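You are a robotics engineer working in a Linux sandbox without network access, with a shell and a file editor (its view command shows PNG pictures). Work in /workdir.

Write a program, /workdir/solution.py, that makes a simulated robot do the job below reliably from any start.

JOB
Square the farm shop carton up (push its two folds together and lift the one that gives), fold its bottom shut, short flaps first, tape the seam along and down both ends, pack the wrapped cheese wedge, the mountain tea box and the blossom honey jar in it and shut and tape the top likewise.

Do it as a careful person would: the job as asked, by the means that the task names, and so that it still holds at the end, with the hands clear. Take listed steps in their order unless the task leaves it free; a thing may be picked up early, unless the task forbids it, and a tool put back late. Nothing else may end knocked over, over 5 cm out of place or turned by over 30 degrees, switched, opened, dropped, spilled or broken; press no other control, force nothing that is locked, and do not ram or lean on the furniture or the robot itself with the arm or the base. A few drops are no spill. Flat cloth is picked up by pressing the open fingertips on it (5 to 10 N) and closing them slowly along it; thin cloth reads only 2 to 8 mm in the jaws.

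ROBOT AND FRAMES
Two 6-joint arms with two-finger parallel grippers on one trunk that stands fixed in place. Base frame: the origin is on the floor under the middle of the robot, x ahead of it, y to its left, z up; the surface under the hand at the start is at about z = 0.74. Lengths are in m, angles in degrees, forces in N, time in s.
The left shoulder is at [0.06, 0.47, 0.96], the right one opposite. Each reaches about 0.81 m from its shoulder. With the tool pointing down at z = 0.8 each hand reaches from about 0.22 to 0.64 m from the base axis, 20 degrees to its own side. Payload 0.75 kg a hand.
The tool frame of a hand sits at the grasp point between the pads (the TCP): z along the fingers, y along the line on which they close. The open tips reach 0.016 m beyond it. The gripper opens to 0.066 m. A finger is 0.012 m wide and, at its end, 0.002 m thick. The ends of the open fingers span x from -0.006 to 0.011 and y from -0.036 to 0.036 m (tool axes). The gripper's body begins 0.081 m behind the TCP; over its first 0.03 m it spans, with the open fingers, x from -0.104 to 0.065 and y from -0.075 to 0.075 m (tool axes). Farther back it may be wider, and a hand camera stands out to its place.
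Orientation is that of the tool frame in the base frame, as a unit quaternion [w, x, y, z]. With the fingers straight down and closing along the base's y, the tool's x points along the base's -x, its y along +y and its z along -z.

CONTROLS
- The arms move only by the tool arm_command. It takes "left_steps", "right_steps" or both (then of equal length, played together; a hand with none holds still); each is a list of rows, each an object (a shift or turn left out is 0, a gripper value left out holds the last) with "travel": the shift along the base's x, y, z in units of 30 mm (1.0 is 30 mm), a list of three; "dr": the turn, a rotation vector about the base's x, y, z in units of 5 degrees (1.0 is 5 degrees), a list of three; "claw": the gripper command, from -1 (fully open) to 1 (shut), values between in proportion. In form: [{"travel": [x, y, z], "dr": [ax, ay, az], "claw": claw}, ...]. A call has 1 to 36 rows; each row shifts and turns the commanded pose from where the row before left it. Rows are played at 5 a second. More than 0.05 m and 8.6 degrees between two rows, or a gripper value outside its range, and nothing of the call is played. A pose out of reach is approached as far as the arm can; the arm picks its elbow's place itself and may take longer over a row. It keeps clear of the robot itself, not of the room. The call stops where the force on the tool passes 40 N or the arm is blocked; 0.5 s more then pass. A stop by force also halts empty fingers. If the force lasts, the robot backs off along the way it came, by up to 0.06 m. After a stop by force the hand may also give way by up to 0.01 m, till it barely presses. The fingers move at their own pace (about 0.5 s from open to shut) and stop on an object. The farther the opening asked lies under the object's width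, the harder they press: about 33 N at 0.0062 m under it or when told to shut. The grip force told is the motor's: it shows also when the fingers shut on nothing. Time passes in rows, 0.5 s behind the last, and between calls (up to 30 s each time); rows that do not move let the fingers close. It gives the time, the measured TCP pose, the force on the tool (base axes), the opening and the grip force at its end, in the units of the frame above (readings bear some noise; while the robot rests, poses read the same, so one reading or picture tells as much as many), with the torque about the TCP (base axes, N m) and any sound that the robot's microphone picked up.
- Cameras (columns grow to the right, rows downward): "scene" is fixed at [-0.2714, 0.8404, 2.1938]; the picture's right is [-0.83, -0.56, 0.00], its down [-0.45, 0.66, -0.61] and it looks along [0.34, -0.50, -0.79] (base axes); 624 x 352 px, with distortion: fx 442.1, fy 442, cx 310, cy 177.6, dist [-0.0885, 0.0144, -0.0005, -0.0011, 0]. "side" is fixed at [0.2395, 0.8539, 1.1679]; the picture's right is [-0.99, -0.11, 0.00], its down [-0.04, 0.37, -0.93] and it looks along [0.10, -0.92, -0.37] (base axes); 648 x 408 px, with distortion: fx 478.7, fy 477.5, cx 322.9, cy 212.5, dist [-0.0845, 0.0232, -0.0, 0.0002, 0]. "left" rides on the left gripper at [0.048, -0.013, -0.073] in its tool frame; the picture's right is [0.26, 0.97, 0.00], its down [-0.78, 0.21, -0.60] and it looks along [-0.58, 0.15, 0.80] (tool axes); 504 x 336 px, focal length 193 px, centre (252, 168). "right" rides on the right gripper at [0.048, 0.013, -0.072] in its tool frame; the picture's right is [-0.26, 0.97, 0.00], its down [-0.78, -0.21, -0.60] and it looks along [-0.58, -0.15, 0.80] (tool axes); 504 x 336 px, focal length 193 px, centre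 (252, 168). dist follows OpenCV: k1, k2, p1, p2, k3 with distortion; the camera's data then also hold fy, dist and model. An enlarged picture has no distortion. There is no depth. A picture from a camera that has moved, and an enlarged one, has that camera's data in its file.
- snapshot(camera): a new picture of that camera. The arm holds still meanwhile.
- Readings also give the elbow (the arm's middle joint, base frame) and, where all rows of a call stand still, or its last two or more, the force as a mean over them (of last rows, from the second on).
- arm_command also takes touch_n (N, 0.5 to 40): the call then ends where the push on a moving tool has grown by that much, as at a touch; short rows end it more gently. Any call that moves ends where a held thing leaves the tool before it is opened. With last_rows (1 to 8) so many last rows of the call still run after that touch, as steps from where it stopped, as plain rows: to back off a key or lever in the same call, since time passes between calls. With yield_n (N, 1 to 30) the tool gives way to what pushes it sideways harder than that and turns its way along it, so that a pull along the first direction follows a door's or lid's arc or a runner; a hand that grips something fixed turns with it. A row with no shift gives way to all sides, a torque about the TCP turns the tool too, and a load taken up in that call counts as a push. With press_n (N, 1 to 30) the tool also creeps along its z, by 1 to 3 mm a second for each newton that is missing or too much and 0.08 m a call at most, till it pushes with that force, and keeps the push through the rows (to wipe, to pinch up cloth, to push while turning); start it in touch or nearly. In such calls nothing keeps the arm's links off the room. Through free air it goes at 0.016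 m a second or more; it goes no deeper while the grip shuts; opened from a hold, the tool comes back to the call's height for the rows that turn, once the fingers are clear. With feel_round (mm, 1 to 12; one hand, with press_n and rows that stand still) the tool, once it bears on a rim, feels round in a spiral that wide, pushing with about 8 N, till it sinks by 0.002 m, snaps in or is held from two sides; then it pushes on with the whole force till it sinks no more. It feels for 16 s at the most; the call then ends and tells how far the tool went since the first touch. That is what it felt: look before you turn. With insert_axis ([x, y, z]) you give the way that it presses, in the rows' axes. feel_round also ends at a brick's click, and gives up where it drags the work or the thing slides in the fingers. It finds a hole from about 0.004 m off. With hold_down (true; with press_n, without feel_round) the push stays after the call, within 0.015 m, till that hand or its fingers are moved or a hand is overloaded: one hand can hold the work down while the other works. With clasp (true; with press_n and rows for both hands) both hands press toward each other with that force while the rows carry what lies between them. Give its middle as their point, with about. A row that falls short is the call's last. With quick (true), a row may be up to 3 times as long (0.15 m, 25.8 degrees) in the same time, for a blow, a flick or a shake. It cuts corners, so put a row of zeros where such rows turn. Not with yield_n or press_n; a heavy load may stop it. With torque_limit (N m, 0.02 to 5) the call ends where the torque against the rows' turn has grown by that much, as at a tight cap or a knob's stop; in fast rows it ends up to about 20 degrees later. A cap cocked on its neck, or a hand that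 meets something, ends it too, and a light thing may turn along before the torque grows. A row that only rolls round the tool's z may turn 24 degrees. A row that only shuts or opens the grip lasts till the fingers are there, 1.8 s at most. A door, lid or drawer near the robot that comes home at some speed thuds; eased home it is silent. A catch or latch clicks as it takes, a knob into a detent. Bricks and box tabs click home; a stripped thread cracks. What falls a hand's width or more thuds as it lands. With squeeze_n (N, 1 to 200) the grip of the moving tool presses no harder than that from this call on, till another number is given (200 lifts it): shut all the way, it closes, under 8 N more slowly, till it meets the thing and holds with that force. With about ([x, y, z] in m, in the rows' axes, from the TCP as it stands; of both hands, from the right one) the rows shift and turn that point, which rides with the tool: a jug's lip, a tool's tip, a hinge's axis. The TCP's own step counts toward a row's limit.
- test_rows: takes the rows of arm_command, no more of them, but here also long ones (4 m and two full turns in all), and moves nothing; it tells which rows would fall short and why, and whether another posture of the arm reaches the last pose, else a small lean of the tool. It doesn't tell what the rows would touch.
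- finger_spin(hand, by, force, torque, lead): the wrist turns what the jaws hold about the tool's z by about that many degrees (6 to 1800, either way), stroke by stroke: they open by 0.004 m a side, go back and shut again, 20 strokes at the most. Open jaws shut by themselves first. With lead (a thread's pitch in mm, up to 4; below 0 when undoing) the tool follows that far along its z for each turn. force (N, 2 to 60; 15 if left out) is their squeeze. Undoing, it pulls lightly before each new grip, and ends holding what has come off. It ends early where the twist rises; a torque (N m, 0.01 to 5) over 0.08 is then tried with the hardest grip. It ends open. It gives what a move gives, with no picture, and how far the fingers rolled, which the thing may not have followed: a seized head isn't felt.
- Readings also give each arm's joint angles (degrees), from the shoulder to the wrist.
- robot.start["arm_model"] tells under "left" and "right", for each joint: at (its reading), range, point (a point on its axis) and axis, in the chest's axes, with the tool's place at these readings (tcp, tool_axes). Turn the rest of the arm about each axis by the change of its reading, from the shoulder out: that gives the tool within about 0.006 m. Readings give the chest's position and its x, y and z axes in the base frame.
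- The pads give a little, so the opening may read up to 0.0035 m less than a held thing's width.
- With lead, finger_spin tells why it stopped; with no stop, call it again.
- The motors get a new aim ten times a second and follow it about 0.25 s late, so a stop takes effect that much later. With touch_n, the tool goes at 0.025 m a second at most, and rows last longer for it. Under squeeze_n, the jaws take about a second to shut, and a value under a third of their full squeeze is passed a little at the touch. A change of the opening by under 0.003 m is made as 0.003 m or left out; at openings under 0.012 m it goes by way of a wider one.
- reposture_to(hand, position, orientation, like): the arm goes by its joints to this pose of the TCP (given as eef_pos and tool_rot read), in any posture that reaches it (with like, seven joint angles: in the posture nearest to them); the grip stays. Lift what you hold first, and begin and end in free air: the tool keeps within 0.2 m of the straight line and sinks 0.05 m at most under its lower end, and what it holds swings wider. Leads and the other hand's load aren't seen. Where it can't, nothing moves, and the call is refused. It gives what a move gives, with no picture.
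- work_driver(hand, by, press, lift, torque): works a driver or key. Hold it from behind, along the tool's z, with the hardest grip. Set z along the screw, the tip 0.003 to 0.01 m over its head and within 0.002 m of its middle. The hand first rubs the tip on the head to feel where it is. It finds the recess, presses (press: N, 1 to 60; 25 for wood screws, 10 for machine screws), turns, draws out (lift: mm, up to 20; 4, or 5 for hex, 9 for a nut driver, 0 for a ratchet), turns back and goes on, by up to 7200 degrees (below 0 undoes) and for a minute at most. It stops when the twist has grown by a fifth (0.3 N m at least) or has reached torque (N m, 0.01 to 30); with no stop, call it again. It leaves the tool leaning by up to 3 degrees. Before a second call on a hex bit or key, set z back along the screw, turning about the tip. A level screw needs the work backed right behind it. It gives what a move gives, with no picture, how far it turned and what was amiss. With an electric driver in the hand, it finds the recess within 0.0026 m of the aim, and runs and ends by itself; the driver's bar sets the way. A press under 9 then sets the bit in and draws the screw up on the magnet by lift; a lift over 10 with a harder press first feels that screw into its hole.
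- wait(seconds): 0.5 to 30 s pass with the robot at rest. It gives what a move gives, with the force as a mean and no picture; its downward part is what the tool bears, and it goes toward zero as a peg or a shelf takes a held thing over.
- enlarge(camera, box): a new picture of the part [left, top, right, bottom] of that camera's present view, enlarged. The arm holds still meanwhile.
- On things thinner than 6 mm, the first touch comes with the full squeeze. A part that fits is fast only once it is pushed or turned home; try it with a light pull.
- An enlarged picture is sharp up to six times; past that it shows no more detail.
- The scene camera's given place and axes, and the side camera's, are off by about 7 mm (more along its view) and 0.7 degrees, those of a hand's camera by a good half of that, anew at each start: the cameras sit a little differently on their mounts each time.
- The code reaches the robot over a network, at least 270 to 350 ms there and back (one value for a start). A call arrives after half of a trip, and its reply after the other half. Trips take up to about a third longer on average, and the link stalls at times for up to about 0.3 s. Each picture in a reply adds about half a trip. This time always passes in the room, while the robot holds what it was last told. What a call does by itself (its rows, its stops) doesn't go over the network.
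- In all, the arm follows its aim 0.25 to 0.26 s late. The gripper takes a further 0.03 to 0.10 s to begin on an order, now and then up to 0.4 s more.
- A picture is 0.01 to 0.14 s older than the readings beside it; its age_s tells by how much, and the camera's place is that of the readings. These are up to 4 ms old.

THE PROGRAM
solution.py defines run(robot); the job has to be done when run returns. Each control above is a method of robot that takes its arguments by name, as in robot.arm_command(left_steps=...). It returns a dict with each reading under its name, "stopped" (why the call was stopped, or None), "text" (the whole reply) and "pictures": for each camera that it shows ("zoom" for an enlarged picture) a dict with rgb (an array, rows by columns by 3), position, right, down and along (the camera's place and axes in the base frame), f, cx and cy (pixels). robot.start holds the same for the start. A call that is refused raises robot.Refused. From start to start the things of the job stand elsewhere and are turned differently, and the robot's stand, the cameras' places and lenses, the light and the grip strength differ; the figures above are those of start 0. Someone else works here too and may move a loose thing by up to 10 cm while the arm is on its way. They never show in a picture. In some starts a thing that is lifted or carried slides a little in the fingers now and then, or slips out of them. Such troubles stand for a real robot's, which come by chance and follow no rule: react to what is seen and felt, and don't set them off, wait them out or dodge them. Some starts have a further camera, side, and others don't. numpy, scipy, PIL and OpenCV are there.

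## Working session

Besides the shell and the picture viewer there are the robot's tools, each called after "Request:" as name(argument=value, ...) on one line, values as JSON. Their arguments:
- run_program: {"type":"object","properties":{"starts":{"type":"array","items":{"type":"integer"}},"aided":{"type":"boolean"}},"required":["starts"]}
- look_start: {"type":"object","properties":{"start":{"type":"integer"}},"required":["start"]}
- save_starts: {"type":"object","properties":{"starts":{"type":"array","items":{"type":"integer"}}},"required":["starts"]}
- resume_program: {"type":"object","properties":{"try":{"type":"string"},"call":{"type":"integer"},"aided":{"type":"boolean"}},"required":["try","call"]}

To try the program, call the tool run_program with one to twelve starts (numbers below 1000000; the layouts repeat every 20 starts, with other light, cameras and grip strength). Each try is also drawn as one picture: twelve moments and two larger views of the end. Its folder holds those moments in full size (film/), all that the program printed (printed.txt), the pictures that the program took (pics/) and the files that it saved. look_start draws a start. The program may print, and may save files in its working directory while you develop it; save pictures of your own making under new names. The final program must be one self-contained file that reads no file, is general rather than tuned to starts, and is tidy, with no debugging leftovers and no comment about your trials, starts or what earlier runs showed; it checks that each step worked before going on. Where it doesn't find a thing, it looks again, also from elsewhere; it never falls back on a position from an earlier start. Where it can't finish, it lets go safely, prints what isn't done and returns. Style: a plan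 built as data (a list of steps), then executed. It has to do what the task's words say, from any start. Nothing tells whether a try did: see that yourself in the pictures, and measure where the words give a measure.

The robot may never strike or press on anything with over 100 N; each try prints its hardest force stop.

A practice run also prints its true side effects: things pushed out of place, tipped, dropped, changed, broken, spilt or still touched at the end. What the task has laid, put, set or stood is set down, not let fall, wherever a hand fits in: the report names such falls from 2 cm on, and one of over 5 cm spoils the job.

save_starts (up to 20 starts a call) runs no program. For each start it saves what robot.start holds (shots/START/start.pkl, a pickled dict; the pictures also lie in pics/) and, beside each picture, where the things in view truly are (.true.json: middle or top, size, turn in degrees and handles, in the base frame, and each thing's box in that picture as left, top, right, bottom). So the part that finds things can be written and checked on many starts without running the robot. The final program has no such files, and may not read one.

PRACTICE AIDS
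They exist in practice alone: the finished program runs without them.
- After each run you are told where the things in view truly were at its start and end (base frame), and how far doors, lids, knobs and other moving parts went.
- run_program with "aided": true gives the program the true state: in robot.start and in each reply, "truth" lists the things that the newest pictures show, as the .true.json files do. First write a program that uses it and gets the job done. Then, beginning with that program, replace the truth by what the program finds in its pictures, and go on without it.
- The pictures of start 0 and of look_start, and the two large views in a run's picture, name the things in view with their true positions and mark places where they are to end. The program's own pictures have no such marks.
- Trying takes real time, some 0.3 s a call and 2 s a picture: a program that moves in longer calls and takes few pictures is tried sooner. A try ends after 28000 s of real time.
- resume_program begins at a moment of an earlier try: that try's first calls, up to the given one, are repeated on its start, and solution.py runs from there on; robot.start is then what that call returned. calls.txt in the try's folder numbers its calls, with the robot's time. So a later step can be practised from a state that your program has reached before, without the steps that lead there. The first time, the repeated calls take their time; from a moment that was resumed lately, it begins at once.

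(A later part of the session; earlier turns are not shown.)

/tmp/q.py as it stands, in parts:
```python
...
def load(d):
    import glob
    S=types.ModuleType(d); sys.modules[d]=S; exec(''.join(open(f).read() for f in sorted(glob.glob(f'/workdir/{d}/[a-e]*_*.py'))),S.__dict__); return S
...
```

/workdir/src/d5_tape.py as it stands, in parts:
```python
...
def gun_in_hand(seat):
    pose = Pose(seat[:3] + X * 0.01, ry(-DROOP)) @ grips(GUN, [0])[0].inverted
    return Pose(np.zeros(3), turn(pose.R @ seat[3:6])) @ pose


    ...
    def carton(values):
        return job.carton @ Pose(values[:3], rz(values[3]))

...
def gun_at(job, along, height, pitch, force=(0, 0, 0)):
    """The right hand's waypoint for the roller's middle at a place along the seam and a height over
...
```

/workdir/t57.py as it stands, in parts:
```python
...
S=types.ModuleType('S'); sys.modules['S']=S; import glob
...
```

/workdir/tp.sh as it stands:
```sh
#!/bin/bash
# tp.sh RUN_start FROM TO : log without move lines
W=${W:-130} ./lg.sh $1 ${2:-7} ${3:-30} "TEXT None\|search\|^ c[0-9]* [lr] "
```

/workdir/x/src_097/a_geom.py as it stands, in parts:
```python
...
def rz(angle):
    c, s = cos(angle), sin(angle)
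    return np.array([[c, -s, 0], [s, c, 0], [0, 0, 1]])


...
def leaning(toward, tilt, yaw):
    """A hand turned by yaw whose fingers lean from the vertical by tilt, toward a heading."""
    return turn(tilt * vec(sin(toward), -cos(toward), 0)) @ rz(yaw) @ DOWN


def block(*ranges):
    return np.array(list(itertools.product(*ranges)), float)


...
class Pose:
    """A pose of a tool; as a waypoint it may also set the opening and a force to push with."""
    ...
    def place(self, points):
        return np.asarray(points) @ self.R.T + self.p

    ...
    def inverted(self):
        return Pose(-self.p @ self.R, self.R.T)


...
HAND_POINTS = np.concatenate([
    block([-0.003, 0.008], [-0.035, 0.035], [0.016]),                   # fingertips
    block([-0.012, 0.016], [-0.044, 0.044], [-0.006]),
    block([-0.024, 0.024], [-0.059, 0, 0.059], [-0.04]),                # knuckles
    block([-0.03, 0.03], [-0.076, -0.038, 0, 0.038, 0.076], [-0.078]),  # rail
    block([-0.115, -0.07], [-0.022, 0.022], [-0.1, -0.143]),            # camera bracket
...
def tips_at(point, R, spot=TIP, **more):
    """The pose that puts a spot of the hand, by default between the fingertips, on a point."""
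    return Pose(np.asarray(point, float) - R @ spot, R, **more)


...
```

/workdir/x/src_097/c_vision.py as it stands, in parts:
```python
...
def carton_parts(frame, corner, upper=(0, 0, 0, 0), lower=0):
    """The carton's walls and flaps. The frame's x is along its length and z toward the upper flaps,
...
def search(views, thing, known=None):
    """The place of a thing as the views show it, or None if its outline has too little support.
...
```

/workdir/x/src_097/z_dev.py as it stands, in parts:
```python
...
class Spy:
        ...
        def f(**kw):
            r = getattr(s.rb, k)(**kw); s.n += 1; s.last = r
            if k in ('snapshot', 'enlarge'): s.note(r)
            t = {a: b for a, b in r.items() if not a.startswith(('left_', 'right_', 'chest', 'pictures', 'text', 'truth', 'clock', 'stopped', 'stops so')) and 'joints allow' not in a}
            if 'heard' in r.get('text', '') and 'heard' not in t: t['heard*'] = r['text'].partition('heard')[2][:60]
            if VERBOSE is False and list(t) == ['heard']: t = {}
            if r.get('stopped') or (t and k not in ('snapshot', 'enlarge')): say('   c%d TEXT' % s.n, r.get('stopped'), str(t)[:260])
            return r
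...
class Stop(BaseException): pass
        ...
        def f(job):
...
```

View /workdir/runs/097_start19/film.png

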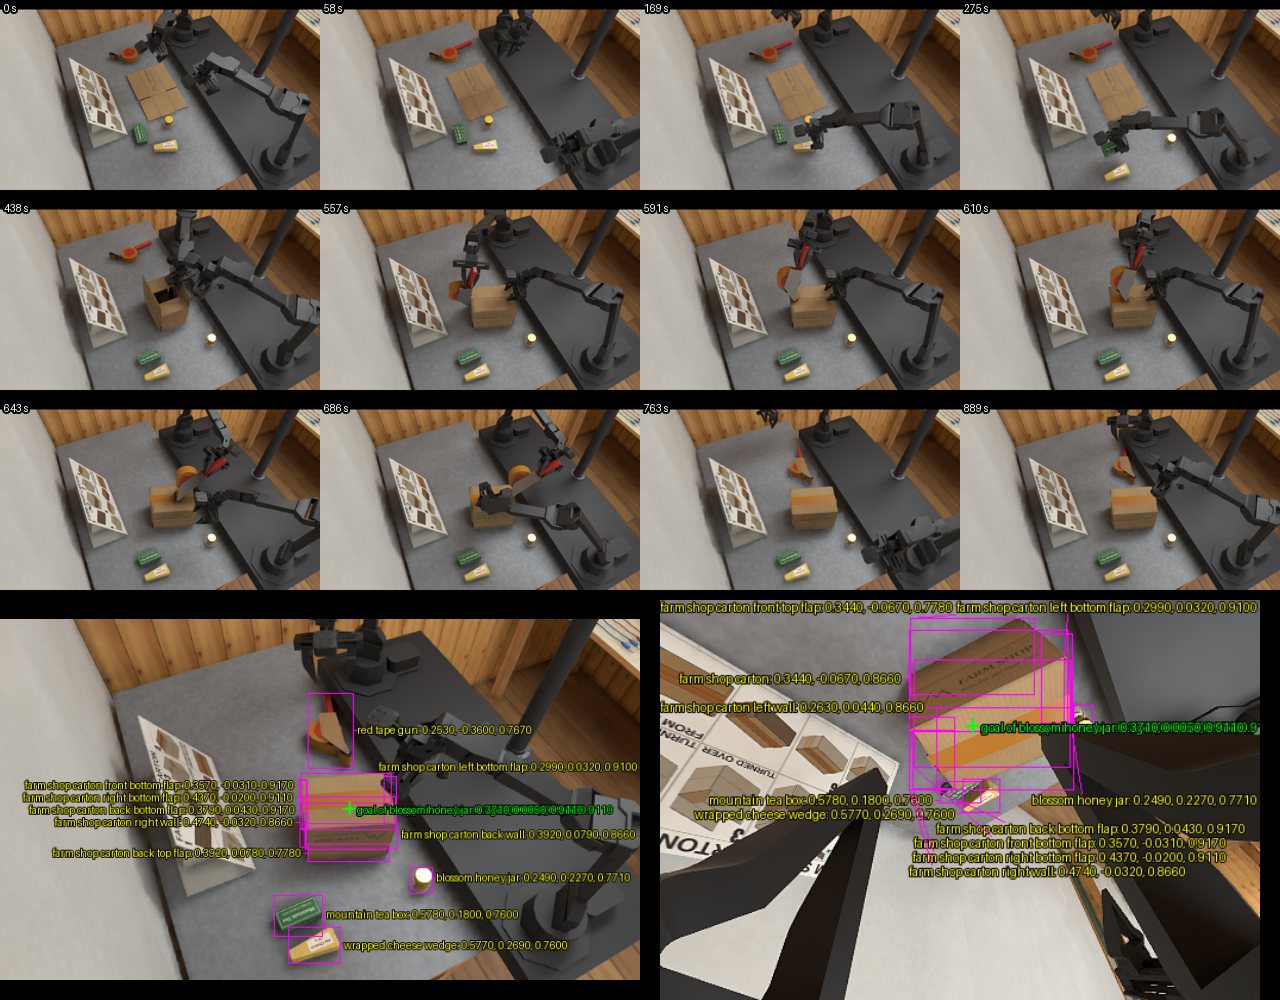

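```bash
cd /workdir; grep -l "left the tool" runs/*/log.txt | while read f; do echo "$f"; awk '/^== /{s=$0} /left the tool/{print "    " s " :: " substr($0,1,70)}' $f; done; ls runs | awk -F_ '$1>=80' | tr '\n' ' '
```

```text
runs/026_start10/log.txt
     :: STOP stopped in row 5 (left hand): the held thing left the tool; the c
runs/085_start6/log.txt
    == 8 take the tape gun (call 174) ::    c186 TEXT stopped in row 3 (right hand): the held thing left the to
    == 8 take the tape gun (call 490) ::    c502 TEXT stopped in row 3 (right hand): the held thing left the to
runs/092_start1/log.txt
    == 9 take the tape gun (call 180) ::    c192 TEXT stopped in row 1 (right hand): the held thing left the to
runs/097_start19/log.txt
    == 12 put the tape gun back (call 305) ::    c310 TEXT stopped in row 7 (right hand): the held thing left the to
runs/097_start33/log.txt
    == 1 set the goods aside (call 45) ::    c57 TEXT stopped in row 6 (left hand): the held thing left the tool
    == 10 tape the bottom's far end (call 430) ::    c431 TEXT stopped in row 9 (right hand): the held thing left the to
080_start10 081_start10 082_start3 083_start0 083_start1 083_start14 083_start2 084_start1 084_start2 084_start4 084_start5 085_start11 085_start12 085_start4 085_start6 085_start7 085_start9 086_start0 086_start11 086_start12 086_start4 086_start6 086_start7 087_start4 088_start4 089_start4 090_start4 091_start4 092_start1 092_start10 092_start2 092_start3 092_start5 092_start8 093_start1 093_start13 093_start15 093_start16 093_start17 093_start23 094_start13 094_start15 094_start18 094_start19 094_start3 095_start23 096_start23 097_start18 097_start19 097_start24 097_start27 097_start30 097_start31 097_start33 097_start35 
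```

```bash
cd /workdir; grep -n -B6 -A3 "left the tool" runs/092_start1/log.txt | cut -c1-190; echo; grep -n -B5 -A22 "c57 TEXT" runs/097_start33/log.txt | cut -c1-190; grep -n "see c" runs/097_start19/log.txt | cut -c1-150
```

```text
197- c186 r [ 0.38  -0.694  0.883] e [-1.3  1.2 -1.1] [ 0.2  0.1 -0.2] F [ 1 -1  4] w 0.0657 q [-35  15 106   3  58 155]
198-   search c187 tape gun [ 0.463 -0.676 -5.735] true ([0.44, -0.674, 0.769], -5.0, 0)
199- c188 r [ 0.377 -0.694  0.82 ] e [-1.8  0.7  0.5] [ 0.2 -0.  -0.2] F [ 1 -2  4] w 0.0657 q [-35  21 110   3  47 155]
200-   search c189 tape gun [ 0.463 -0.675 -5.051] true ([0.44, -0.674, 0.769], -5.0, 0)
201- c190 r [ 0.378 -0.695  0.789] e [-1.3 -0.3  0.4] [ 0.1  0.3 -0. ] F [ 1 -2  3] w 0.0657 q [-35  26 110   3  42 154]
202- c191 r [ 0.379 -0.694  0.76 ] e [-0.7  0.5  0.7] [0.2 0.3 0.3] F [ 2 -1  4] w 0.0657 q [-35  30 111   3  38 154]
203:   c192 TEXT stopped in row 1 (right hand): the held thing left the tool; the commanded pose is now the measured one {}
204- c194 r [ 0.456 -0.702  0.914] e [ 1.2 -1.4  0.6] [-0.3  0.3  0.2] F [-11   6  -6] w 0.0224 q [-30  24  85   2  69 159]
205- c196 r [ 0.373 -0.454  1.1  ] e [ 2.9 -4.2  0.4] [-0.4  0.1 -0.2] F [ 9  0 -1] M [-0.1 -0.1  0. ] w 0.0221 q [  3  -8  91   2  95 168]
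206-== 10 tape the bottom's far end (call 196)

35-   search c51 cheese wedge [  0.321   0.037 -30.418] true ([0.319, 0.043, 0.76], -30.0, 0)
36- c52 l [0.298 0.051 0.826] e [-2.7  1.9 -1.6] [ 0.6 -0.   0. ] F [0 1 2] w 0.066 q [-65  28  97  17  45 -49]
37-   search c53 cheese wedge [  0.321   0.037 -30.432] true ([0.319, 0.043, 0.76], -30.0, 0)
38- c54 l [0.307 0.043 0.801] e [-0.7 -2.1  2.2] [-0.1  0.1  0.1] F [-4  7  4] w 0.066 q [-64  33  95  17  42 -49]
39- c55 l [0.315 0.04  0.771] e [ 0.8 -0.7  0.7] [-0.3 -0.1 -0.3] F [-4  6  4] w 0.066 q [-63  37  94  17  38 -49]
40:   c57 TEXT stopped in row 6 (left hand): the held thing left the tool; the commanded pose is now the measured one {}
41- c57 l [0.3   0.051 0.852] e [0. 0. 0.] [0. 0. 0.] F [ 2 -3  1] w 0.0013 q [-64  26  96  15  49 -47]
42-   FAILED c57 an arm was stopped on its way ['make_room:1214', 'set_aside:1205', 'lift_good:1134']
43- c61 l [0.295 0.051 0.979] e [ 1.1 -3.5  1.9] [-0.2 -0.4 -0.2] F [ 1 -2 -5] w 0.0658 q [-65  16  85  13  69 -44]
44- c61 r [ 0.297 -0.421  1.169] e [ 0.6  0.7 -1.7] [0.4 0.1 0.2] F [-5  1 -8] w 0.066 q [ 11 -19  88   1 110   2]
45- c62 l [0.3   0.419 1.068] e [-0.2 -1.4  7.8] [-0.7 -0.6  0.1] F [ 7 -2  2] w 0.0658 q [-12 -22 110   4  93  -9]
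46- c62 r [ 0.3   -0.42   1.059] e [-0.3  0.1 -0.6] [ 0.2 -0.3  0.3] F [6 1 5] w 0.066 q [ 13 -22 112  -1  88  -4]
47- c63 l [0.332 0.125 1.158] e [ 1.6 -4.1  2.4] [-0.5  0.7 -0.1] F [-3  4 -3] w 0.0658 q [-48   9  61  -6  97   4]
48- c63 r [ 0.331 -0.188  1.154] e [ 1.3  1.1 -0.9] [-0.   0.5  0.2] F [-6 -4 -4] w 0.066 q [ 42  -1  74  10  92 -24]
49-   TRUE c65 [ 0.273 -0.237  0.746] hd 78.3 Zz -0.00 th 2 
50-   carton [  0.274  -0.241 -11.851   4.423] support [0.95]
51-== 1 set the goods aside (call 65)
52- c66 l [0.356 0.298 1.073] e [ 2.9 -1.9  2.4] [-0.3 -0.3  0.5] F [ 7 -4  2] w 0.0658 q [-23  -7  96  -9  88   2]
53-   search c67 cheese wedge [  0.319   0.039 -29.734] true ([0.316, 0.045, 0.76], -29.0, 0)
54-   search c67 tea box None true ([0.492, -0.062, 0.76], 52.0, 0)
55-   search c67 honey jar [ 0.396  0.204 -0.028] true ([0.393, 0.209, 0.771], -17.0, 0)
56- c68 l [0.307 0.244 1.061] e [-0.5  1.  -0.2] [-0.2  0.1  0.1] F [ 6 -4  3] w 0.0658 q [-31 -18 114 -19  68   1]
57-   search c69 tea box [ 0.493 -0.067 52.382] true ([0.492, -0.062, 0.76], 52.0, 0)
58- c70 l [0.29  0.056 0.892] e [0.6 0.4 0.5] [ 0.1 -0.6 -0.3] F [-4  7  0] w 0.0658 q [-66  21  96  16  54 -48]
59-   search c71 cheese wedge [  0.318   0.039 -29.517] true ([0.316, 0.045, 0.76], -29.0, 0)
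60- c72 l [0.296 0.051 0.827] e [-1.1  0.6 -1.1] [ 0.2 -0.2 -0.1] F [ 0 -2  4] w 0.0658 q [-65  28  98  17  45 -51]
61-   search c73 cheese wedge [  0.318   0.039 -29.511] true ([0.316, 0.045, 0.76], -29.0, 0)
62- c74 l [0.305 0.046 0.8  ] e [-0.1 -1.1  1.2] [ 0.   0.1 -0. ] F [-3  7  2] w 0.0658 q [-64  32  96  17  42 -50]
189:  see c181 -0 -0 7 -2 3 1 34/53 88 c0.8 | 147 28 23 p71 ax -4 1 | @142 28 26 p71 ax -5 0 C -2 8 0
192:  see c189 1 -0 5 -8 1 10 44/80 71 c0.8 | 126 -10 -44 p76 ax 1 10 | @125 -10 -43 p76 ax 2 10 C -2 8 0
195:  see c200 1 -0 5 -9 1 10 51/73 66 c0.8 | 128 -3 -18 p76 ax 2 9 | @124 -4 -17 p76 ax 3 9 C -2 8 0
197:  see c205 2 -0 7 -11 2 6 46/74 48 c0.8 | 139 8 -23 p71 ax 2 8 | @135 8 -22 p72 ax 1 7 C -5 8 0
198:  see c210 4 -0 6 -8 2 1 52/54 54 c0.7 | 91 13 10 p71 ax 1 -3 | @89 13 12 p72 ax 1 -4 C -5 8 0
201:  see c221 5 -0 7 -7 2 1 45/59 54 c0.7 | 102 4 12 p72 ax -0 -13 | @101 6 15 p72 ax -2 -14 C -5 8 0
203:..  see c230 6 -0 7 -7 2 1 49/60 53 c0.8 | 79 -1 11 p71 ax 1 -11 | @77 -1 13 p71 ax 1 -12 C -5 8 0
```

```bash
cd /workdir; cat tq.sh; ./tq.sh 097_start18 11 11 | cut -c1-170 | head -90
```

```text
#!/bin/bash
# tq.sh RUN_start : taping lines only
W=${W:-125} ./tp.sh $1 ${2:-10} ${3:-28} | grep "^== 1[01]\|^== 2[45]\|see c\|@\|FAIL\|bare\|TEXT" | sed 's/ t \(-\?[0-9]*\) \(-\?[0-9]*\) \(-\?[0-9]*\) e/ t\1,\2,\3 e/'
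== 11 tape the bottom's seam and near end (call 234)
.c239 21 0 12 f10 t0,4,0 e 3 1 -3 M-.9 @15 12 14 p47 ax -5 -16 C -4 4 0 
..c243 0 0 12 f10 t0,4,0 e 4 1 -4 M-.7 @-4 8 13 p45 ax -5 -15 C -4 4 0 R
.c246 -14 0 12 f10 t0,4,0 e 5 1 -4 M-.7 @-17 10 14 p43 ax -4 -15 C -4 4 0 R
..c250 -35 0 12 f10 t0,4,0 e 6 2 -4 M-.7 @-36 9 14 p42 ax -5 -15 C -4 4 0 R
..c254 -56 0 12 f10 t0,4,0 e 4 2 -4 M-.7 @-59 11 14 p40 ax -5 -16 C -4 4 0 R
.c257 -70 0 12 f10 t0,4,0 e 4 2 -4 M-.7 @-73 11 14 p39 ax -6 -16 C -4 4 0 R
.c265 -70 0 12 f10 t0,4,0 e 4 3 -2 M-1.2 @-75 16 14 p40 ax -5 -16 C -3 2 0 
...c270 -86 0 12 f10 t0,4,0 e 5 2 -3 M-.7 @-89 13 14 p38 ax -5 -16 C -3 2 0 R
.c280 -125 0 -18 f7 t0,4,0 e 18 2 0 M0.6 @-102 2 13 p10 ax 12 10 C -3 2 0 
.c285 -125 0 -23 f7 t0,4,0 e 18 3 2 M0.4 @-102 5 13 p9 ax 12 10 C -3 2 0 R
.c290 -125 0 -28 f7 t0,4,0 e 3 -3 3 M0.5 @-120 10 4 p11 ax 15 9 C -2 2 0 R
......c298 -137 0 -64 f0 t0,4,0 e 3 -2 -10 M0.1 @-140 13 -58 p15 ax 17 9 C -2 2 0 R
.c302 -125 0 -28 f8 t0,4,0 e 17 4 3 M0.2 @-102 7 11 p9 ax 12 10 C -2 2 0 R
.c307 -125 0 -33 f8 t0,4,0 e 4 -1 4 M0.5 @-121 8 4 p9 ax 14 9 C -1 2 1 R
......c315 -137 0 -69 f0 t0,4,0 e 2 -1 -8 M0.1 @-146 16 -63 p16 ax 18 9 C -1 2 1 R
.c319 -125 11 -33 f8 t0,4,0 e 1 -2 -0 M1.1 @-130 19 -10 p12 ax 15 8 C -1 2 1 
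.......c330 -125 -11 -33 f8 t0,4,0 e 1 -2 -1 M1.1 @-128 -2 -11 p12 ax 15 8 C -1 2 1 
..c334 -125 -11 -51 f8 t0,4,0 e 0 -1 -0 M0.8 @-129 -3 -24 p11 ax 15 9 C -1 2 1 R
..c338 -125 -11 -69 f8 t0,4,0 e 1 -2 0 M0.6 @-129 -5 -43 p12 ax 14 9 C -1 2 1 R
...c345 -125 -11 -28 f8 t0,4,0 e 9 0 1 M0.6 @-118 -4 4 p10 ax 13 9 C -1 2 1 R
......c353 -137 -11 -64 f0 t0,4,0 e 2 -1 -7 M0.1 @-146 5 -54 p14 ax 17 9 C -1 2 1 R
.c357 -125 -11 -28 f8 t0,4,0 e 17 2 3 M0.3 @-107 -8 12 p8 ax 11 10 C -1 2 1 
c359 -137 -11 -28 f0 t0,4,0 e -1 -2 -7 M0.1 @-145 3 -14 p13 ax 17 9 C -1 2 1 R
.c363 -125 -11 -33 f8 t0,4,0 e 9 -0 2 M0.5 @-117 -5 6 p9 ax 13 10 C -1 3 1 R
......c371 -137 -11 -69 f0 t0,4,0 e 2 -1 -7 M0.1 @-148 3 -60 p15 ax 18 9 C -1 3 1 R
.c375 -125 0 -33 f8 t0,4,0 e 7 1 1 M0.5 @-121 7 3 p9 ax 14 10 C -1 3 1 R
......c383 -137 0 -69 f0 t0,4,0 e 0 -1 -10 M0.1 @-150 17 -61 p15 ax 18 9 C -1 3 1 R
.c387 -125 0 -33 f8 t0,4,0 e 8 0 1 M0.6 @-121 5 3 p9 ax 13 10 C -0 3 1 
c389 -125 0 -39 f8 t0,4,0 e 8 1 5 M0.2 @-121 9 3 p9 ax 14 9 C -0 3 1 R
......c397 -137 0 -75 f0 t0,4,0 e 0 -0 -7 M0.0 @-153 18 -66 p15 ax 19 9 C -0 3 1 R
.c401 -125 11 -33 f8 t0,4,0 e 8 0 1 M0.6 @-124 17 1 p10 ax 14 10 C -0 3 1 
.......c412 -125 -11 -33 f8 t0,4,0 e 13 2 -0 M0.5 @-117 -4 5 p8 ax 13 10 C -0 2 1 
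.c417 -125 -11 -38 f8 t0,4,0 e 11 1 3 M0.4 @-121 -4 1 p9 ax 13 10 C 0 2 1 R
......c425 -137 -11 -74 f0 t0,4,0 e -0 -1 -8 M0.0 @-155 6 -65 p15 ax 18 9 C 0 2 1 R
.c429 -125 -11 -38 f8 t0,4,0 e 7 0 -1 M0.8 @-127 -4 -6 p10 ax 13 9 C 0 2 1 
c431 -125 -11 -44 f8 t0,4,0 e 9 2 5 M0.2 @-122 -1 1 p7 ax 13 10 C 0 2 1 R
.....c438 -125 -11 -80 f8 t0,4,0 e 8 -0 0 M0.2 @-127 -2 -43 p9 ax 13 9 C 1 3 1 R
..c444 -125 -11 -33 f8 t0,4,0 e 14 2 -1 M0.6 @-120 -3 3 p9 ax 12 10 C 1 3 1 R
.c449 -125 -11 -38 f8 t0,4,0 e 13 2 1 M0.5 @-123 -1 -0 p9 ax 12 9 C 2 2 2 R
.c454 -125 -11 -43 f8 t0,4,0 e 10 1 -0 M0.9 @-127 -1 -9 p9 ax 12 8 C 2 2 2 R
....c460 -125 -11 -73 f8 t0,4,0 e 9 -0 -1 M0.2 @-129 -3 -39 p9 ax 12 9 C 2 2 2 R
....c468 -125 -11 -38 f8 t0,4,0 e 13 2 1 M0.4 @-123 -0 1 p9 ax 12 9 C 2 2 2 R
.c473 -125 -11 -43 f8 t0,4,0 e 10 2 -1 M0.8 @-127 -1 -10 p10 ax 12 8 C 2 2 2 
...c478 -125 -11 -67 f8 t0,4,0 e 9 0 -1 M0.4 @-128 -2 -34 p9 ax 12 9 C 2 2 2 R
.... FAILED c484 the tape would not stick ['tape_near_end:1967', 'tape_wall:1871', 'trials:1865']
== 11 tape the bottom's seam and near end (call 591)
.c596 20 0 12 f10 t0,7,0 e -0 2 -4 M-.9 @22 17 13 p46 ax -1 -13 C -12 0 0 
....c602 -15 0 12 f10 t0,7,0 e 3 1 -5 M-.7 @-8 16 14 p42 ax -1 -13 C -11 -1 0 R
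.c605 -29 0 12 f10 t0,7,0 e 3 1 -7 M-.7 @-18 12 14 p40 ax -1 -12 C -12 0 0 R
.c608 -43 0 12 f10 t0,7,0 e 2 1 -6 M-.7 @-34 11 13 p40 ax -2 -12 C -12 0 0 R
..c612 -64 0 12 f10 t0,7,0 e 3 2 -7 M-.7 @-54 12 14 p38 ax -2 -12 C -12 0 0 R
.c621 -64 0 12 f10 t0,7,0 e -2 2 -4 M-1.0 @-60 17 13 p39 ax -2 -13 C -12 -2 0 
....c627 -84 0 12 f10 t0,7,0 e 3 2 -6 M-.7 @-73 12 14 p36 ax -2 -12 C -12 -2 0 R
...c632 -100 0 12 f10 t0,7,0 e 3 2 -6 M-.7 @-89 13 14 p35 ax -2 -12 C -12 -2 0 R
.c638 -125 0 -18 f7 t0,7,0 e -10 -4 -0 M1.4 @-130 12 -12 p17 ax 17 9 C -11 -2 0 R
..c642 -125 0 -36 f7 t0,7,0 e -13 -5 0 M1.1 @-129 12 -23 p15 ax 16 9 C -11 -2 0 R
...c647 -125 0 -60 f7 t0,7,0 e -13 -5 2 M1.0 @-129 11 -46 p15 ax 16 10 C -11 -2 0 R
.c650 -125 0 -48 f3 t0,7,0 e -7 -1 -10 M0.7 @-133 12 -56 p49 ax 18 10 C -11 -2 0 S
```

```bash
cd /workdir; cat > t58.py <<'E'
import re,glob,sys
for d in sorted(glob.glob('runs/09[2-7]*')+glob.glob('runs/1*')):
    if len(sys.argv)>1 and not any(a in d for a in sys.argv[1:]): continue
    sec=None; out={}
    for l in open(d+'/log.txt'):
        m=re.match(r'\.*== (\d+).*call (\d+)',l)
        if m: sec=(int(m[1]),int(m[2]))
        m=re.search(r'c(\d+) -125 (-?\d+) (-?\d+) f([789]) t (-?\d+) (-?\d+) (-?\d+) e (-?\d+) (-?\d+) (-?\d+) M(\S+) @(-?\d+) (-?\d+) (-?\d+) p(-?\d+).* C (-?\d+) \S+ \S+ ?(\w*)',l)
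        if m and sec[0] in (11,25): out.setdefault(sec,[]).append(m)
    for sec,ms in out.items():
        print(d[5:].replace('_start','/'),sec[0],'n%d'%(int(ms[-1][1])-int(ms[0][1])),'C',ms[0][16],'|',' | '.join('%s e%s M%s @%s%s'%(m[3],m[8],m[11],m[14],m[17]) for m in ms[:5]))
E
python3 t58.py
```

```text
092/10 11 n8 C -4 | -14 e-5 M1.2 @-10R | -32 e-4 M1.1 @-28R | -50 e-5 M1.1 @-45R
092/2 11 n9 C -3 | -14 e-7 M1.2 @-13R | -32 e-8 M1.0 @-24R | -56 e-8 M1.0 @-48R
092/2 25 n21 C -2 | -14 e-6 M1.5 @-13 | -14 e21 M0.2 @13 | -19 e-6 M1.5 @-12R | -31 e-7 M0.9 @-25R | -49 e-9 M1.1 @-44R
092/3 11 n38 C 6 | -14 e17 M0.5 @10 | -19 e14 M0.4 @7 | -19 e9 M0.6 @5R | -19 e21 M0.4 @15 | -24 e19 M0.4 @12
092/3 25 n7 C 6 | -14 e-1 M1.4 @-11R | -26 e-2 M0.7 @-27R | -44 e0 M0.8 @-45R
092/5 11 n15 C -6 | -14 e22 M0.6 @15 | -19 e23 M0.4 @11 | -24 e2 M1.1 @-21R | -30 e2 M0.8 @-22R | -54 e2 M0.9 @-47R
092/5 25 n115 C -2 | -14 e21 M0.5 @14 | -19 e15 M0.3 @12 | -31 e20 M-0.6 @12R | -49 e21 M-0.7 @15R | -14 e20 M0.5 @41
092/8 11 n29 C -7 | -14 e21 M0.6 @12 | -19 e21 M0.6 @14 | -24 e20 M0.3 @13 | -29 e-2 M0.7 @-7 | -29 e2 M1.1 @-14R
092/8 25 n10 C -5 | -14 e21 M0.5 @13 | -19 e-3 M1.4 @-18R | -31 e-5 M0.6 @-29R | -43 e-4 M0.7 @-44R
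093/1 11 n8 C -6 | -18 e-0 M1.2 @-15R | -30 e-1 M0.9 @-23R | -54 e-1 M0.8 @-46R
093/1 25 n7 C -5 | -18 e-5 M1.3 @-12R | -30 e-9 M0.7 @-23R | -48 e-9 M0.8 @-44R
093/16 11 n8 C -2 | -18 e-3 M1.0 @-13R | -36 e-6 M0.9 @-24R | -54 e-5 M1.0 @-43R
093/16 25 n12 C -6 | -18 e-3 M1.2 @-18R | -13 e-2 M1.3 @-14R | -25 e-5 M0.8 @-26R | -43 e-5 M0.8 @-47R
093/17 11 n7 C 7 | -18 e0 M1.1 @-18R | -30 e-1 M0.9 @-26R | -48 e-2 M0.8 @-44R
093/17 25 n7 C 8 | -18 e-1 M1.2 @-12R | -30 e-4 M0.7 @-30R | -48 e-5 M0.8 @-46R
093/23 11 n8 C 4 | -18 e2 M1.0 @-16R | -30 e0 M0.8 @-23R | -54 e-0 M1.0 @-47R
097/18 11 n198 C -3 | -18 e18 M0.6 @13 | -23 e18 M0.4 @13R | -28 e3 M0.5 @4R | -28 e17 M0.2 @11R | -33 e4 M0.5 @4R
097/18 11 n9 C -11 | -18 e-10 M1.4 @-12R | -36 e-13 M1.1 @-23R | -60 e-13 M1.0 @-46R
097/18 25 n7 C -7 | -18 e-8 M1.5 @-12R | -30 e-11 M0.8 @-24R | -48 e-10 M0.8 @-42R
097/19 11 n7 C -5 | -18 e-0 M0.9 @-18R | -30 e-2 M0.8 @-24R | -48 e-2 M0.8 @-43R
097/24 11 n13 C -4 | -18 e19 M0.4 @13 | -23 e-2 M1.0 @-9R | -41 e-2 M0.8 @-27R | -59 e-3 M0.9 @-45R
097/24 25 n7 C -1 | -18 e-5 M1.3 @-12R | -30 e-9 M0.7 @-25R | -48 e-8 M0.9 @-44R
097/27 11 n19 C -6 | -18 e20 M0.4 @12R | -23 e11 M0.1 @13R | -28 e-1 M1.2 @-14R | -46 e-3 M0.8 @-28R | -64 e-3 M0.8 @-44R
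097/27 25 n7 C -6 | -18 e-8 M1.4 @-12R | -30 e-11 M0.9 @-24R | -48 e-11 M0.9 @-44R
097/30 11 n8 C -6 | -18 e-4 M1.2 @-13R | -36 e-7 M1.0 @-25R | -54 e-8 M1.0 @-42R
097/30 25 n7 C -2 | -18 e-4 M1.2 @-14R | -30 e-8 M0.7 @-24R | -48 e-8 M0.8 @-45R
097/31 11 n34 C -4 | -18 e18 M0.5 @14 | -23 e-3 M0.9 @-13 | -23 e-2 M1.1 @-17 | -23 e-1 M1.1 @-17R | -35 e-3 M0.8 @-23R
097/31 25 n39 C -3 | -18 e15 M0.4 @11 | -23 e11 M0.2 @11 | -23 e14 M0.2 @13 | -28 e-6 M1.4 @-13 | -28 e-7 M1.5 @-12R
097/33 11 n49 C -2 | -18 e14 M0.2 @14 | -23 e-4 M1.3 @-12 | -23 e-5 M1.3 @-11 | -23 e-4 M1.4 @-10 | -23 e-4 M1.4 @-14
097/35 11 n8 C -4 | -18 e-2 M1.0 @-12R | -30 e-3 M0.9 @-22R | -54 e-4 M0.9 @-46R
```

```bash
cd /workdir; ./tq.sh 097_start33 10 11 | cut -c1-170 | head -60; echo; ./tq.sh 097_start31 11 11 | cut -c1-170 | tail -14;  ./tq.sh 097_start31 25 25 | cut -c1-170 | tail -14
```

```text
== 10 tape the bottom's far end (call 220)
 see c225 2 0 11 -4 7 -1 46/53 54 c0.7 | 141 48 16 p72 ax -1 -3 | @141 47 21 p72 ax -2 -4 C -3 6 0
.c230 125 0 -46 f9 t0,0,0 e 7 -4 -2 M-1.7 @126 2 -46 p78 ax -3 7 C -5 3 -1 R
 see c233 2 0 11 -3 7 7 42/84 51 c0.7 | 122 2 -47 p78 ax -3 8 | @126 3 -46 p78 ax -3 7 C -5 6 0
..c237 125 0 -34 f9 t0,1,1 e 6 -3 -4 M-1.3 @127 3 -34 p78 ax -5 6 C -5 5 0 R
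..c241 125 0 -16 f9 t0,1,1 e 6 -2 -4 M-1.3 @126 5 -17 p78 ax -5 6 C -5 5 0 R
 see c244 2 1 11 -5 7 7 49/74 52 c0.6 | 123 3 -18 p78 ax -1 8 | @126 5 -17 p78 ax -5 6 C -5 6 1
c246 128 0 -12 f0 t-8,1,0 e 3 3 -11 M0.3 @126 12 -22 p75 ax -7 4 C -3 6 1 R
 see c249 5 1 14 -8 8 1 29/81 55 c0.8 | 127 10 -26 p75 ax -2 7 | @127 12 -22 p75 ax -8 4 C -3 6 0
 see c254 5 0 11 -2 9 1 29/58 57 c0.8 | 103 20 15 p71 ax -4 -7 | @103 19 17 p71 ax -6 -7 C -3 6 1
.c257 103 0 12 f10 t3,-5,-2 e 2 -1 -3 M-.5 @104 1 15 p72 ax -7 -15 C -3 6 1 R
 see c260 6 0 13 -1 9 1 48/64 53 c0.8 | 106 3 10 p71 ax -5 -14 | @104 1 15 p72 ax -8 -15 C -3 6 1
..c264 89 0 12 f10 t1,-2,-2 e 5 -3 -5 M-.2 @93 -3 14 p72 ax -5 -14 C -3 6 1 R
.. see c269 5 -0 12 -1 9 2 52/64 35 c0.8 | 89 -1 12 p69 ax -5 -14 | @81 -2 14 p72 ax -5 -14 C -3 6 1
c271 68 0 12 f10 t1,3,-2 e 7 -3 -4 M-.1 @77 4 14 p71 ax -8 -15 C -3 6 1 R
..c275 47 0 12 f10 t1,3,-2 e 6 -2 -4 M-.3 @54 2 14 p71 ax -6 -14 C -3 6 1 R
..c279 26 0 12 f10 t1,3,-2 e 6 -2 -4 M-.4 @32 3 14 p72 ax -5 -14 C -3 6 1 R
.c286 35 0 12 f10 t0,3,0 e 4 -1 -1 M-.9 @33 10 15 p47 ax -5 -17 C -3 8 1 
..c290 14 0 12 f10 t0,3,0 e 5 -0 -3 M-.8 @15 8 14 p45 ax -5 -16 C -3 8 1 R
.c293 0 0 12 f10 t0,3,0 e 5 0 -3 M-.9 @2 9 14 p44 ax -5 -16 C -3 8 1 R
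..c297 -21 0 12 f10 t0,3,0 e 6 1 -3 M-.8 @-17 8 15 p42 ax -5 -16 C -3 8 1 R
.c300 -35 0 12 f10 t0,3,0 e 4 1 -3 M-.9 @-34 10 15 p41 ax -5 -17 C -3 8 1 R
..c304 -56 0 12 f10 t0,3,0 e 6 1 -2 M-.9 @-52 10 15 p40 ax -4 -16 C -3 8 1 R
.c314 -56 0 12 f10 t0,3,0 e 3 0 -0 M-1.2 @-59 15 15 p41 ax -5 -18 C -3 7 1 
...c319 -72 0 12 f10 t0,3,0 e 3 0 -3 M-.9 @-71 15 15 p38 ax -4 -18 C -3 7 1 R
.....c326 -96 0 12 f10 t0,3,0 e 5 -0 -2 M-1.0 @-93 15 15 p37 ax -4 -18 C -3 7 1 R
.c332 -125 0 -18 f7 t0,3,0 e 14 -1 4 M0.2 @-102 17 14 p11 ax 17 9 C -2 7 1 
.c337 -125 0 -23 f7 t0,3,0 e -4 -7 -1 M1.3 @-131 22 -12 p15 ax 21 6 C -2 7 1 
.......c348 -125 11 -23 f8 t0,3,0 e -5 -7 -0 M1.3 @-132 33 -11 p15 ax 21 6 C -2 7 1 
.......c359 -125 -11 -23 f8 t0,3,0 e -4 -7 1 M1.4 @-130 12 -10 p15 ax 21 6 C -2 7 1 
.......c370 -125 22 -23 f8 t0,3,0 e -4 -7 -2 M1.4 @-132 43 -14 p16 ax 21 6 C -2 7 1 
.......c381 -125 -22 -23 f8 t0,3,0 e -2 -6 -0 M1.3 @-130 1 -11 p15 ax 21 6 C -2 7 1 
...... FAILED c389 the tape would not stick ['tape_near_end:1967', 'tape_wall:1871', 'trials:1865']
== 10 tape the bottom's far end (call 430)
 c431 TEXT stopped in row 9 (right hand): the held thing left the tool; the commanded pose is now the measured one {'heard': 
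 FAILED c431 an arm was stopped on its way ['tape_far_end:1927', 'travel:414', '_logged_move:2114']

.c240 -3 0 12 f10 t0,21,0 e 5 1 -7 M-.6 @2 -4 12 p42 ax -9 -9 C -4 6 -0 R
..c244 -24 0 12 f10 t0,21,0 e 4 1 -8 M-.5 @-20 -3 12 p41 ax -8 -9 C -4 6 -0 R
.c247 -38 0 12 f10 t0,21,0 e 4 1 -6 M-.7 @-34 -3 13 p40 ax -9 -9 C -4 6 -0 R
..c251 -59 0 12 f10 t0,21,0 e 3 2 -7 M-.7 @-56 -3 13 p39 ax -9 -9 C -4 6 -0 R
.c261 -59 0 12 f10 t0,21,0 e -1 2 -6 M-.8 @-59 9 12 p39 ax -7 -11 C -4 4 0 R
...c266 -75 0 12 f10 t0,21,0 e 2 2 -5 M-.7 @-71 10 14 p37 ax -8 -12 C -4 4 0 R
....c272 -95 0 12 f10 t0,21,0 e 3 2 -7 M-.6 @-91 9 13 p35 ax -8 -12 C -4 4 0 R
.c278 -125 0 -18 f7 t0,21,0 e 18 3 -0 M0.5 @-98 17 14 p9 ax 12 11 C -4 4 0 
.c283 -125 0 -23 f7 t0,21,0 e -3 -2 1 M0.9 @-129 21 -13 p16 ax 15 5 C -4 4 0 
.......c294 -125 11 -23 f8 t0,21,0 e -2 -2 -0 M1.1 @-128 27 -17 p17 ax 13 4 C -4 4 0 
.......c305 -125 -11 -23 f8 t0,21,0 e -1 -2 0 M1.1 @-128 4 -17 p17 ax 12 3 C -4 4 0 R
.c308 -125 -11 -35 f8 t0,21,0 e -3 -2 2 M0.8 @-128 5 -23 p15 ax 12 3 C -4 4 0 R
..c312 -125 -11 -53 f8 t0,21,0 e -3 -3 2 M0.9 @-129 3 -43 p16 ax 12 3 C -4 4 0 R
..c316 -125 -11 -48 f4 t0,21,0 e -3 0 -8 M0.5 @-131 6 -51 p52 ax 11 8 C -4 4 0 S
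```

```bash
cd /workdir; cat > t59.py <<'E'
import re,glob,sys
for d in sorted(glob.glob('runs/09[3-7]*')+glob.glob('runs/1*')):
    if len(sys.argv)>1 and not any(a in d for a in sys.argv[1:]): continue
    sec=None; out={}; top={}
    for l in open(d+'/log.txt'):
        m=re.match(r'\.*== (\d+).*call (\d+)',l)
        if m: sec=(int(m[1]),int(m[2]))
        m=re.search(r'c(\d+) (-?\d+) (-?\d+) (-?\d+) f(\d+) t (-?\d+) (-?\d+) (-?\d+) e (-?\d+) (-?\d+) (-?\d+) M(\S+) @(-?\d+) (-?\d+) (-?\d+) p(-?\d+) ax (-?\d+) (-?\d+) C (-?\d+) (-?\d+) (\S+) ?(\w*)',l)
        if m and sec[0] in (11,25):
            if m[2]=='-125' and int(m[5])>6 and int(m[15])<-5: out.setdefault(sec,[]).append(m)
            if int(m[4])==12: top[sec]=m
    for sec,ms in out.items():
        t=top[sec]
        print(d[5:].replace('_start','/'),sec[0],'top y%s lean%s'%(t[14],t[18]),'ty',t[7],'C',ms[0][20],ms[0][21],'|',' | '.join('n%s y%s lean%s toe%s ey%s %s'%(m[3],m[14],m[17],m[18],m[10],m[22]) for m in ms[:3:2]))
E
python3 t59.py; cat t57.py
```

```text
093/1 11 top y6 lean-15 ty 3 C 4 1 | n0 y2 lean15 toe6 ey-5 R | n0 y3 lean16 toe7 ey-7 R
093/1 25 top y-0 lean-12 ty -3 C 6 1 | n0 y-6 lean17 toe10 ey-3 R | n0 y-4 lean18 toe11 ey-4 R
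093/16 11 top y3 lean-12 ty 4 C -2 -1 | n0 y-1 lean17 toe10 ey-5 R | n0 y-2 lean17 toe11 ey-5 R
093/16 25 top y7 lean-17 ty 3 C 2 1 | n0 y6 lean14 toe5 ey-3 R | n0 y6 lean14 toe5 ey-4 R
093/17 11 top y11 lean-16 ty 5 C 6 0 | n0 y8 lean16 toe6 ey-2 R | n0 y5 lean15 toe6 ey-5 R
093/17 25 top y9 lean-15 ty 3 C 5 0 | n0 y7 lean17 toe7 ey-4 R | n0 y9 lean17 toe8 ey-4 R
093/23 11 top y9 lean-17 ty 4 C -0 -0 | n0 y6 lean16 toe5 ey-3 R | n0 y4 lean15 toe6 ey-5 R
097/18 11 top y13 lean-16 ty 4 C 2 1 | n11 y19 lean15 toe8 ey-2  | n-11 y-3 lean15 toe9 ey-1 R
097/18 11 top y13 lean-12 ty 7 C -2 0 | n0 y12 lean17 toe9 ey-4 R | n0 y11 lean16 toe10 ey-5 R
097/18 25 top y4 lean-12 ty 3 C 3 -0 | n0 y3 lean18 toe9 ey-5 R | n0 y5 lean18 toe10 ey-4 R
097/19 11 top y5 lean-16 ty 5 C 9 0 | n0 y4 lean16 toe6 ey-3 R | n0 y3 lean16 toe7 ey-5 R
097/24 11 top y9 lean-14 ty 6 C 2 -0 | n0 y12 lean16 toe6 ey-2 R | n0 y10 lean16 toe7 ey-3 R
097/24 25 top y-2 lean-11 ty 4 C 3 2 | n0 y1 lean14 toe10 ey-3 R | n0 y2 lean15 toe11 ey-3 R
097/27 11 top y9 lean-15 ty 3 C 4 2 | n0 y8 lean14 toe7 ey-4 R | n0 y9 lean15 toe8 ey-5 R
097/27 25 top y5 lean-9 ty 14 C 3 2 | n0 y8 lean15 toe10 ey-5 R | n0 y7 lean15 toe11 ey-5 R
097/30 11 top y6 lean-11 ty 4 C -7 -0 | n0 y3 lean16 toe10 ey-4 R | n0 y3 lean16 toe11 ey-6 R
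097/30 25 top y2 lean-11 ty 5 C -1 1 | n0 y-2 lean14 toe10 ey-3 R | n0 y-4 lean15 toe12 ey-4 R
097/31 11 top y9 lean-12 ty 21 C 4 0 | n0 y21 lean15 toe5 ey-2  | n-11 y4 lean12 toe3 ey-2 R
097/31 25 top y10 lean-19 ty 17 C 6 -0 | n-11 y24 lean20 toe5 ey-2  | n-33 y4 lean20 toe6 ey-2 R
097/33 11 top y15 lean-18 ty 3 C 7 1 | n0 y22 lean21 toe6 ey-7  | n-11 y12 lean21 toe6 ey-7 
097/35 11 top y10 lean-15 ty 4 C 2 0 | n0 y12 lean15 toe3 ey-1 R | n0 y12 lean16 toe4 ey-3 R
import numpy as np,sys,types
S=types.ModuleType('S'); sys.modules['S']=S; import glob
exec(compile(''.join(open(f).read() for f in sorted(glob.glob('src/[a-e]*_*.py'))),'s','exec'),S.__dict__)
if __name__=='__main__':
  for side,tws in (('left',(-12,-25,-40,0,15)),('right',(0,15,33,45,-15))):
    for tw in tws:
      for z in (S.BOTTOM_UP,S.UPRIGHT):
        Q=[];n=0
        for x in (.31,.36,.41):
          for y in (-.065,-.015,.035):
            for yaw in (-33,-18,-3):
              for gap,lift in ((0,0),(.06,.06)):
                p=S.clasp(S.vec(x,y,z+lift),yaw,S.FLANK+gap,180,S.Z*.005,18,(tw,tw))[side]; q=S.inverse(side,p)
                if q is None: n+=1
                else: Q.append(q)
        Q=np.array(Q); print(side,tw,round(z,2),n,Q.min(0).round().astype(int),Q.max(0).round().astype(int),'low %.3f'%S.lowest(S.clasp(S.vec(x,y,z),yaw,S.FLANK,180,S.Z*.005,18,(tw,tw))[side]))
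```

```bash
cd /workdir; cat > t60.py <<'E'
from t57 import S
import pickle,numpy as np,cv2
from types import SimpleNamespace as N
rec=None
with open('runs/097_start19/views.pkl','rb') as f:
    while True:
        r=pickle.load(f)
        if r['side']=='left': rec=r;break
cam=S.Pose(*rec['camera'])
ims=[]
for z,pitch in ((S.BOTTOM_UP,15),(S.UPRIGHT,39)):
  job=N(carton=S.Pose(S.WORK_PLACE+S.Z*z,S.rz(-18)),gun_seat=S.USUAL_SEAT,nudge=np.zeros(3),trim=np.zeros(3),rig={'right':N(errors=np.zeros(17))})
  for args in ((-124,45,170),):
    hold=S.tips_at(job.carton.place((0.01,0.02,S.FLAP_TOP)),S.leaning(*args),S.TIP-S.Y*S.WIDE/2,opening=S.WIDE)
    for st in ((-S.WALL-.012,-.018,pitch),(-.06,.012,38)):
      hand=S.gun_at(job,*st)['right']; G=hand@S.gun_in_hand(job.gun_seat); C=hold@cam
      im=np.full((336,504,3),90,np.uint8)
      parts=[((80,140,190),c) for _,c in S.carton_parts(job.carton,90,[90]*4,90)]+[({'tape':(0,110,255),'red':(0,0,255)}[k],G.place(c)) for k,c in S.HELD_GUN]+[((30,30,30),hand.place(S.HAND_POINTS[:18]))]
      fin=np.r_[S.block([-0.006,0.011],[-0.003,0.005],[0.018]),S.block([-0.028,0.028],[0.003,0.029],[-0.045])]+S.Y*.033
      parts+=[((0,0,0),hold.place(fin)),((0,0,0),hold.place(fin*(1,-1,1)))]
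      for col,c in parts:
        l=(c-C.p)@C.R; px=np.array([252,168])+193*l[:,:2]/np.maximum(l[:,2:],.005)
        h=cv2.convexHull(np.int32(px)); cv2.fillConvexPoly(im,h,col); cv2.polylines(im,[h],True,(255,255,255))
      ims.append(im); print(job.carton.inverted.place(C.p).round(3))
cv2.imwrite('v/a.png',np.vstack([np.hstack(ims[:2]),np.hstack(ims[2:])]))
E
python3 t60.py
```

```text
[0.075 0.066 0.114]
[0.075 0.066 0.114]
[0.075 0.066 0.114]
[0.075 0.066 0.114]
```

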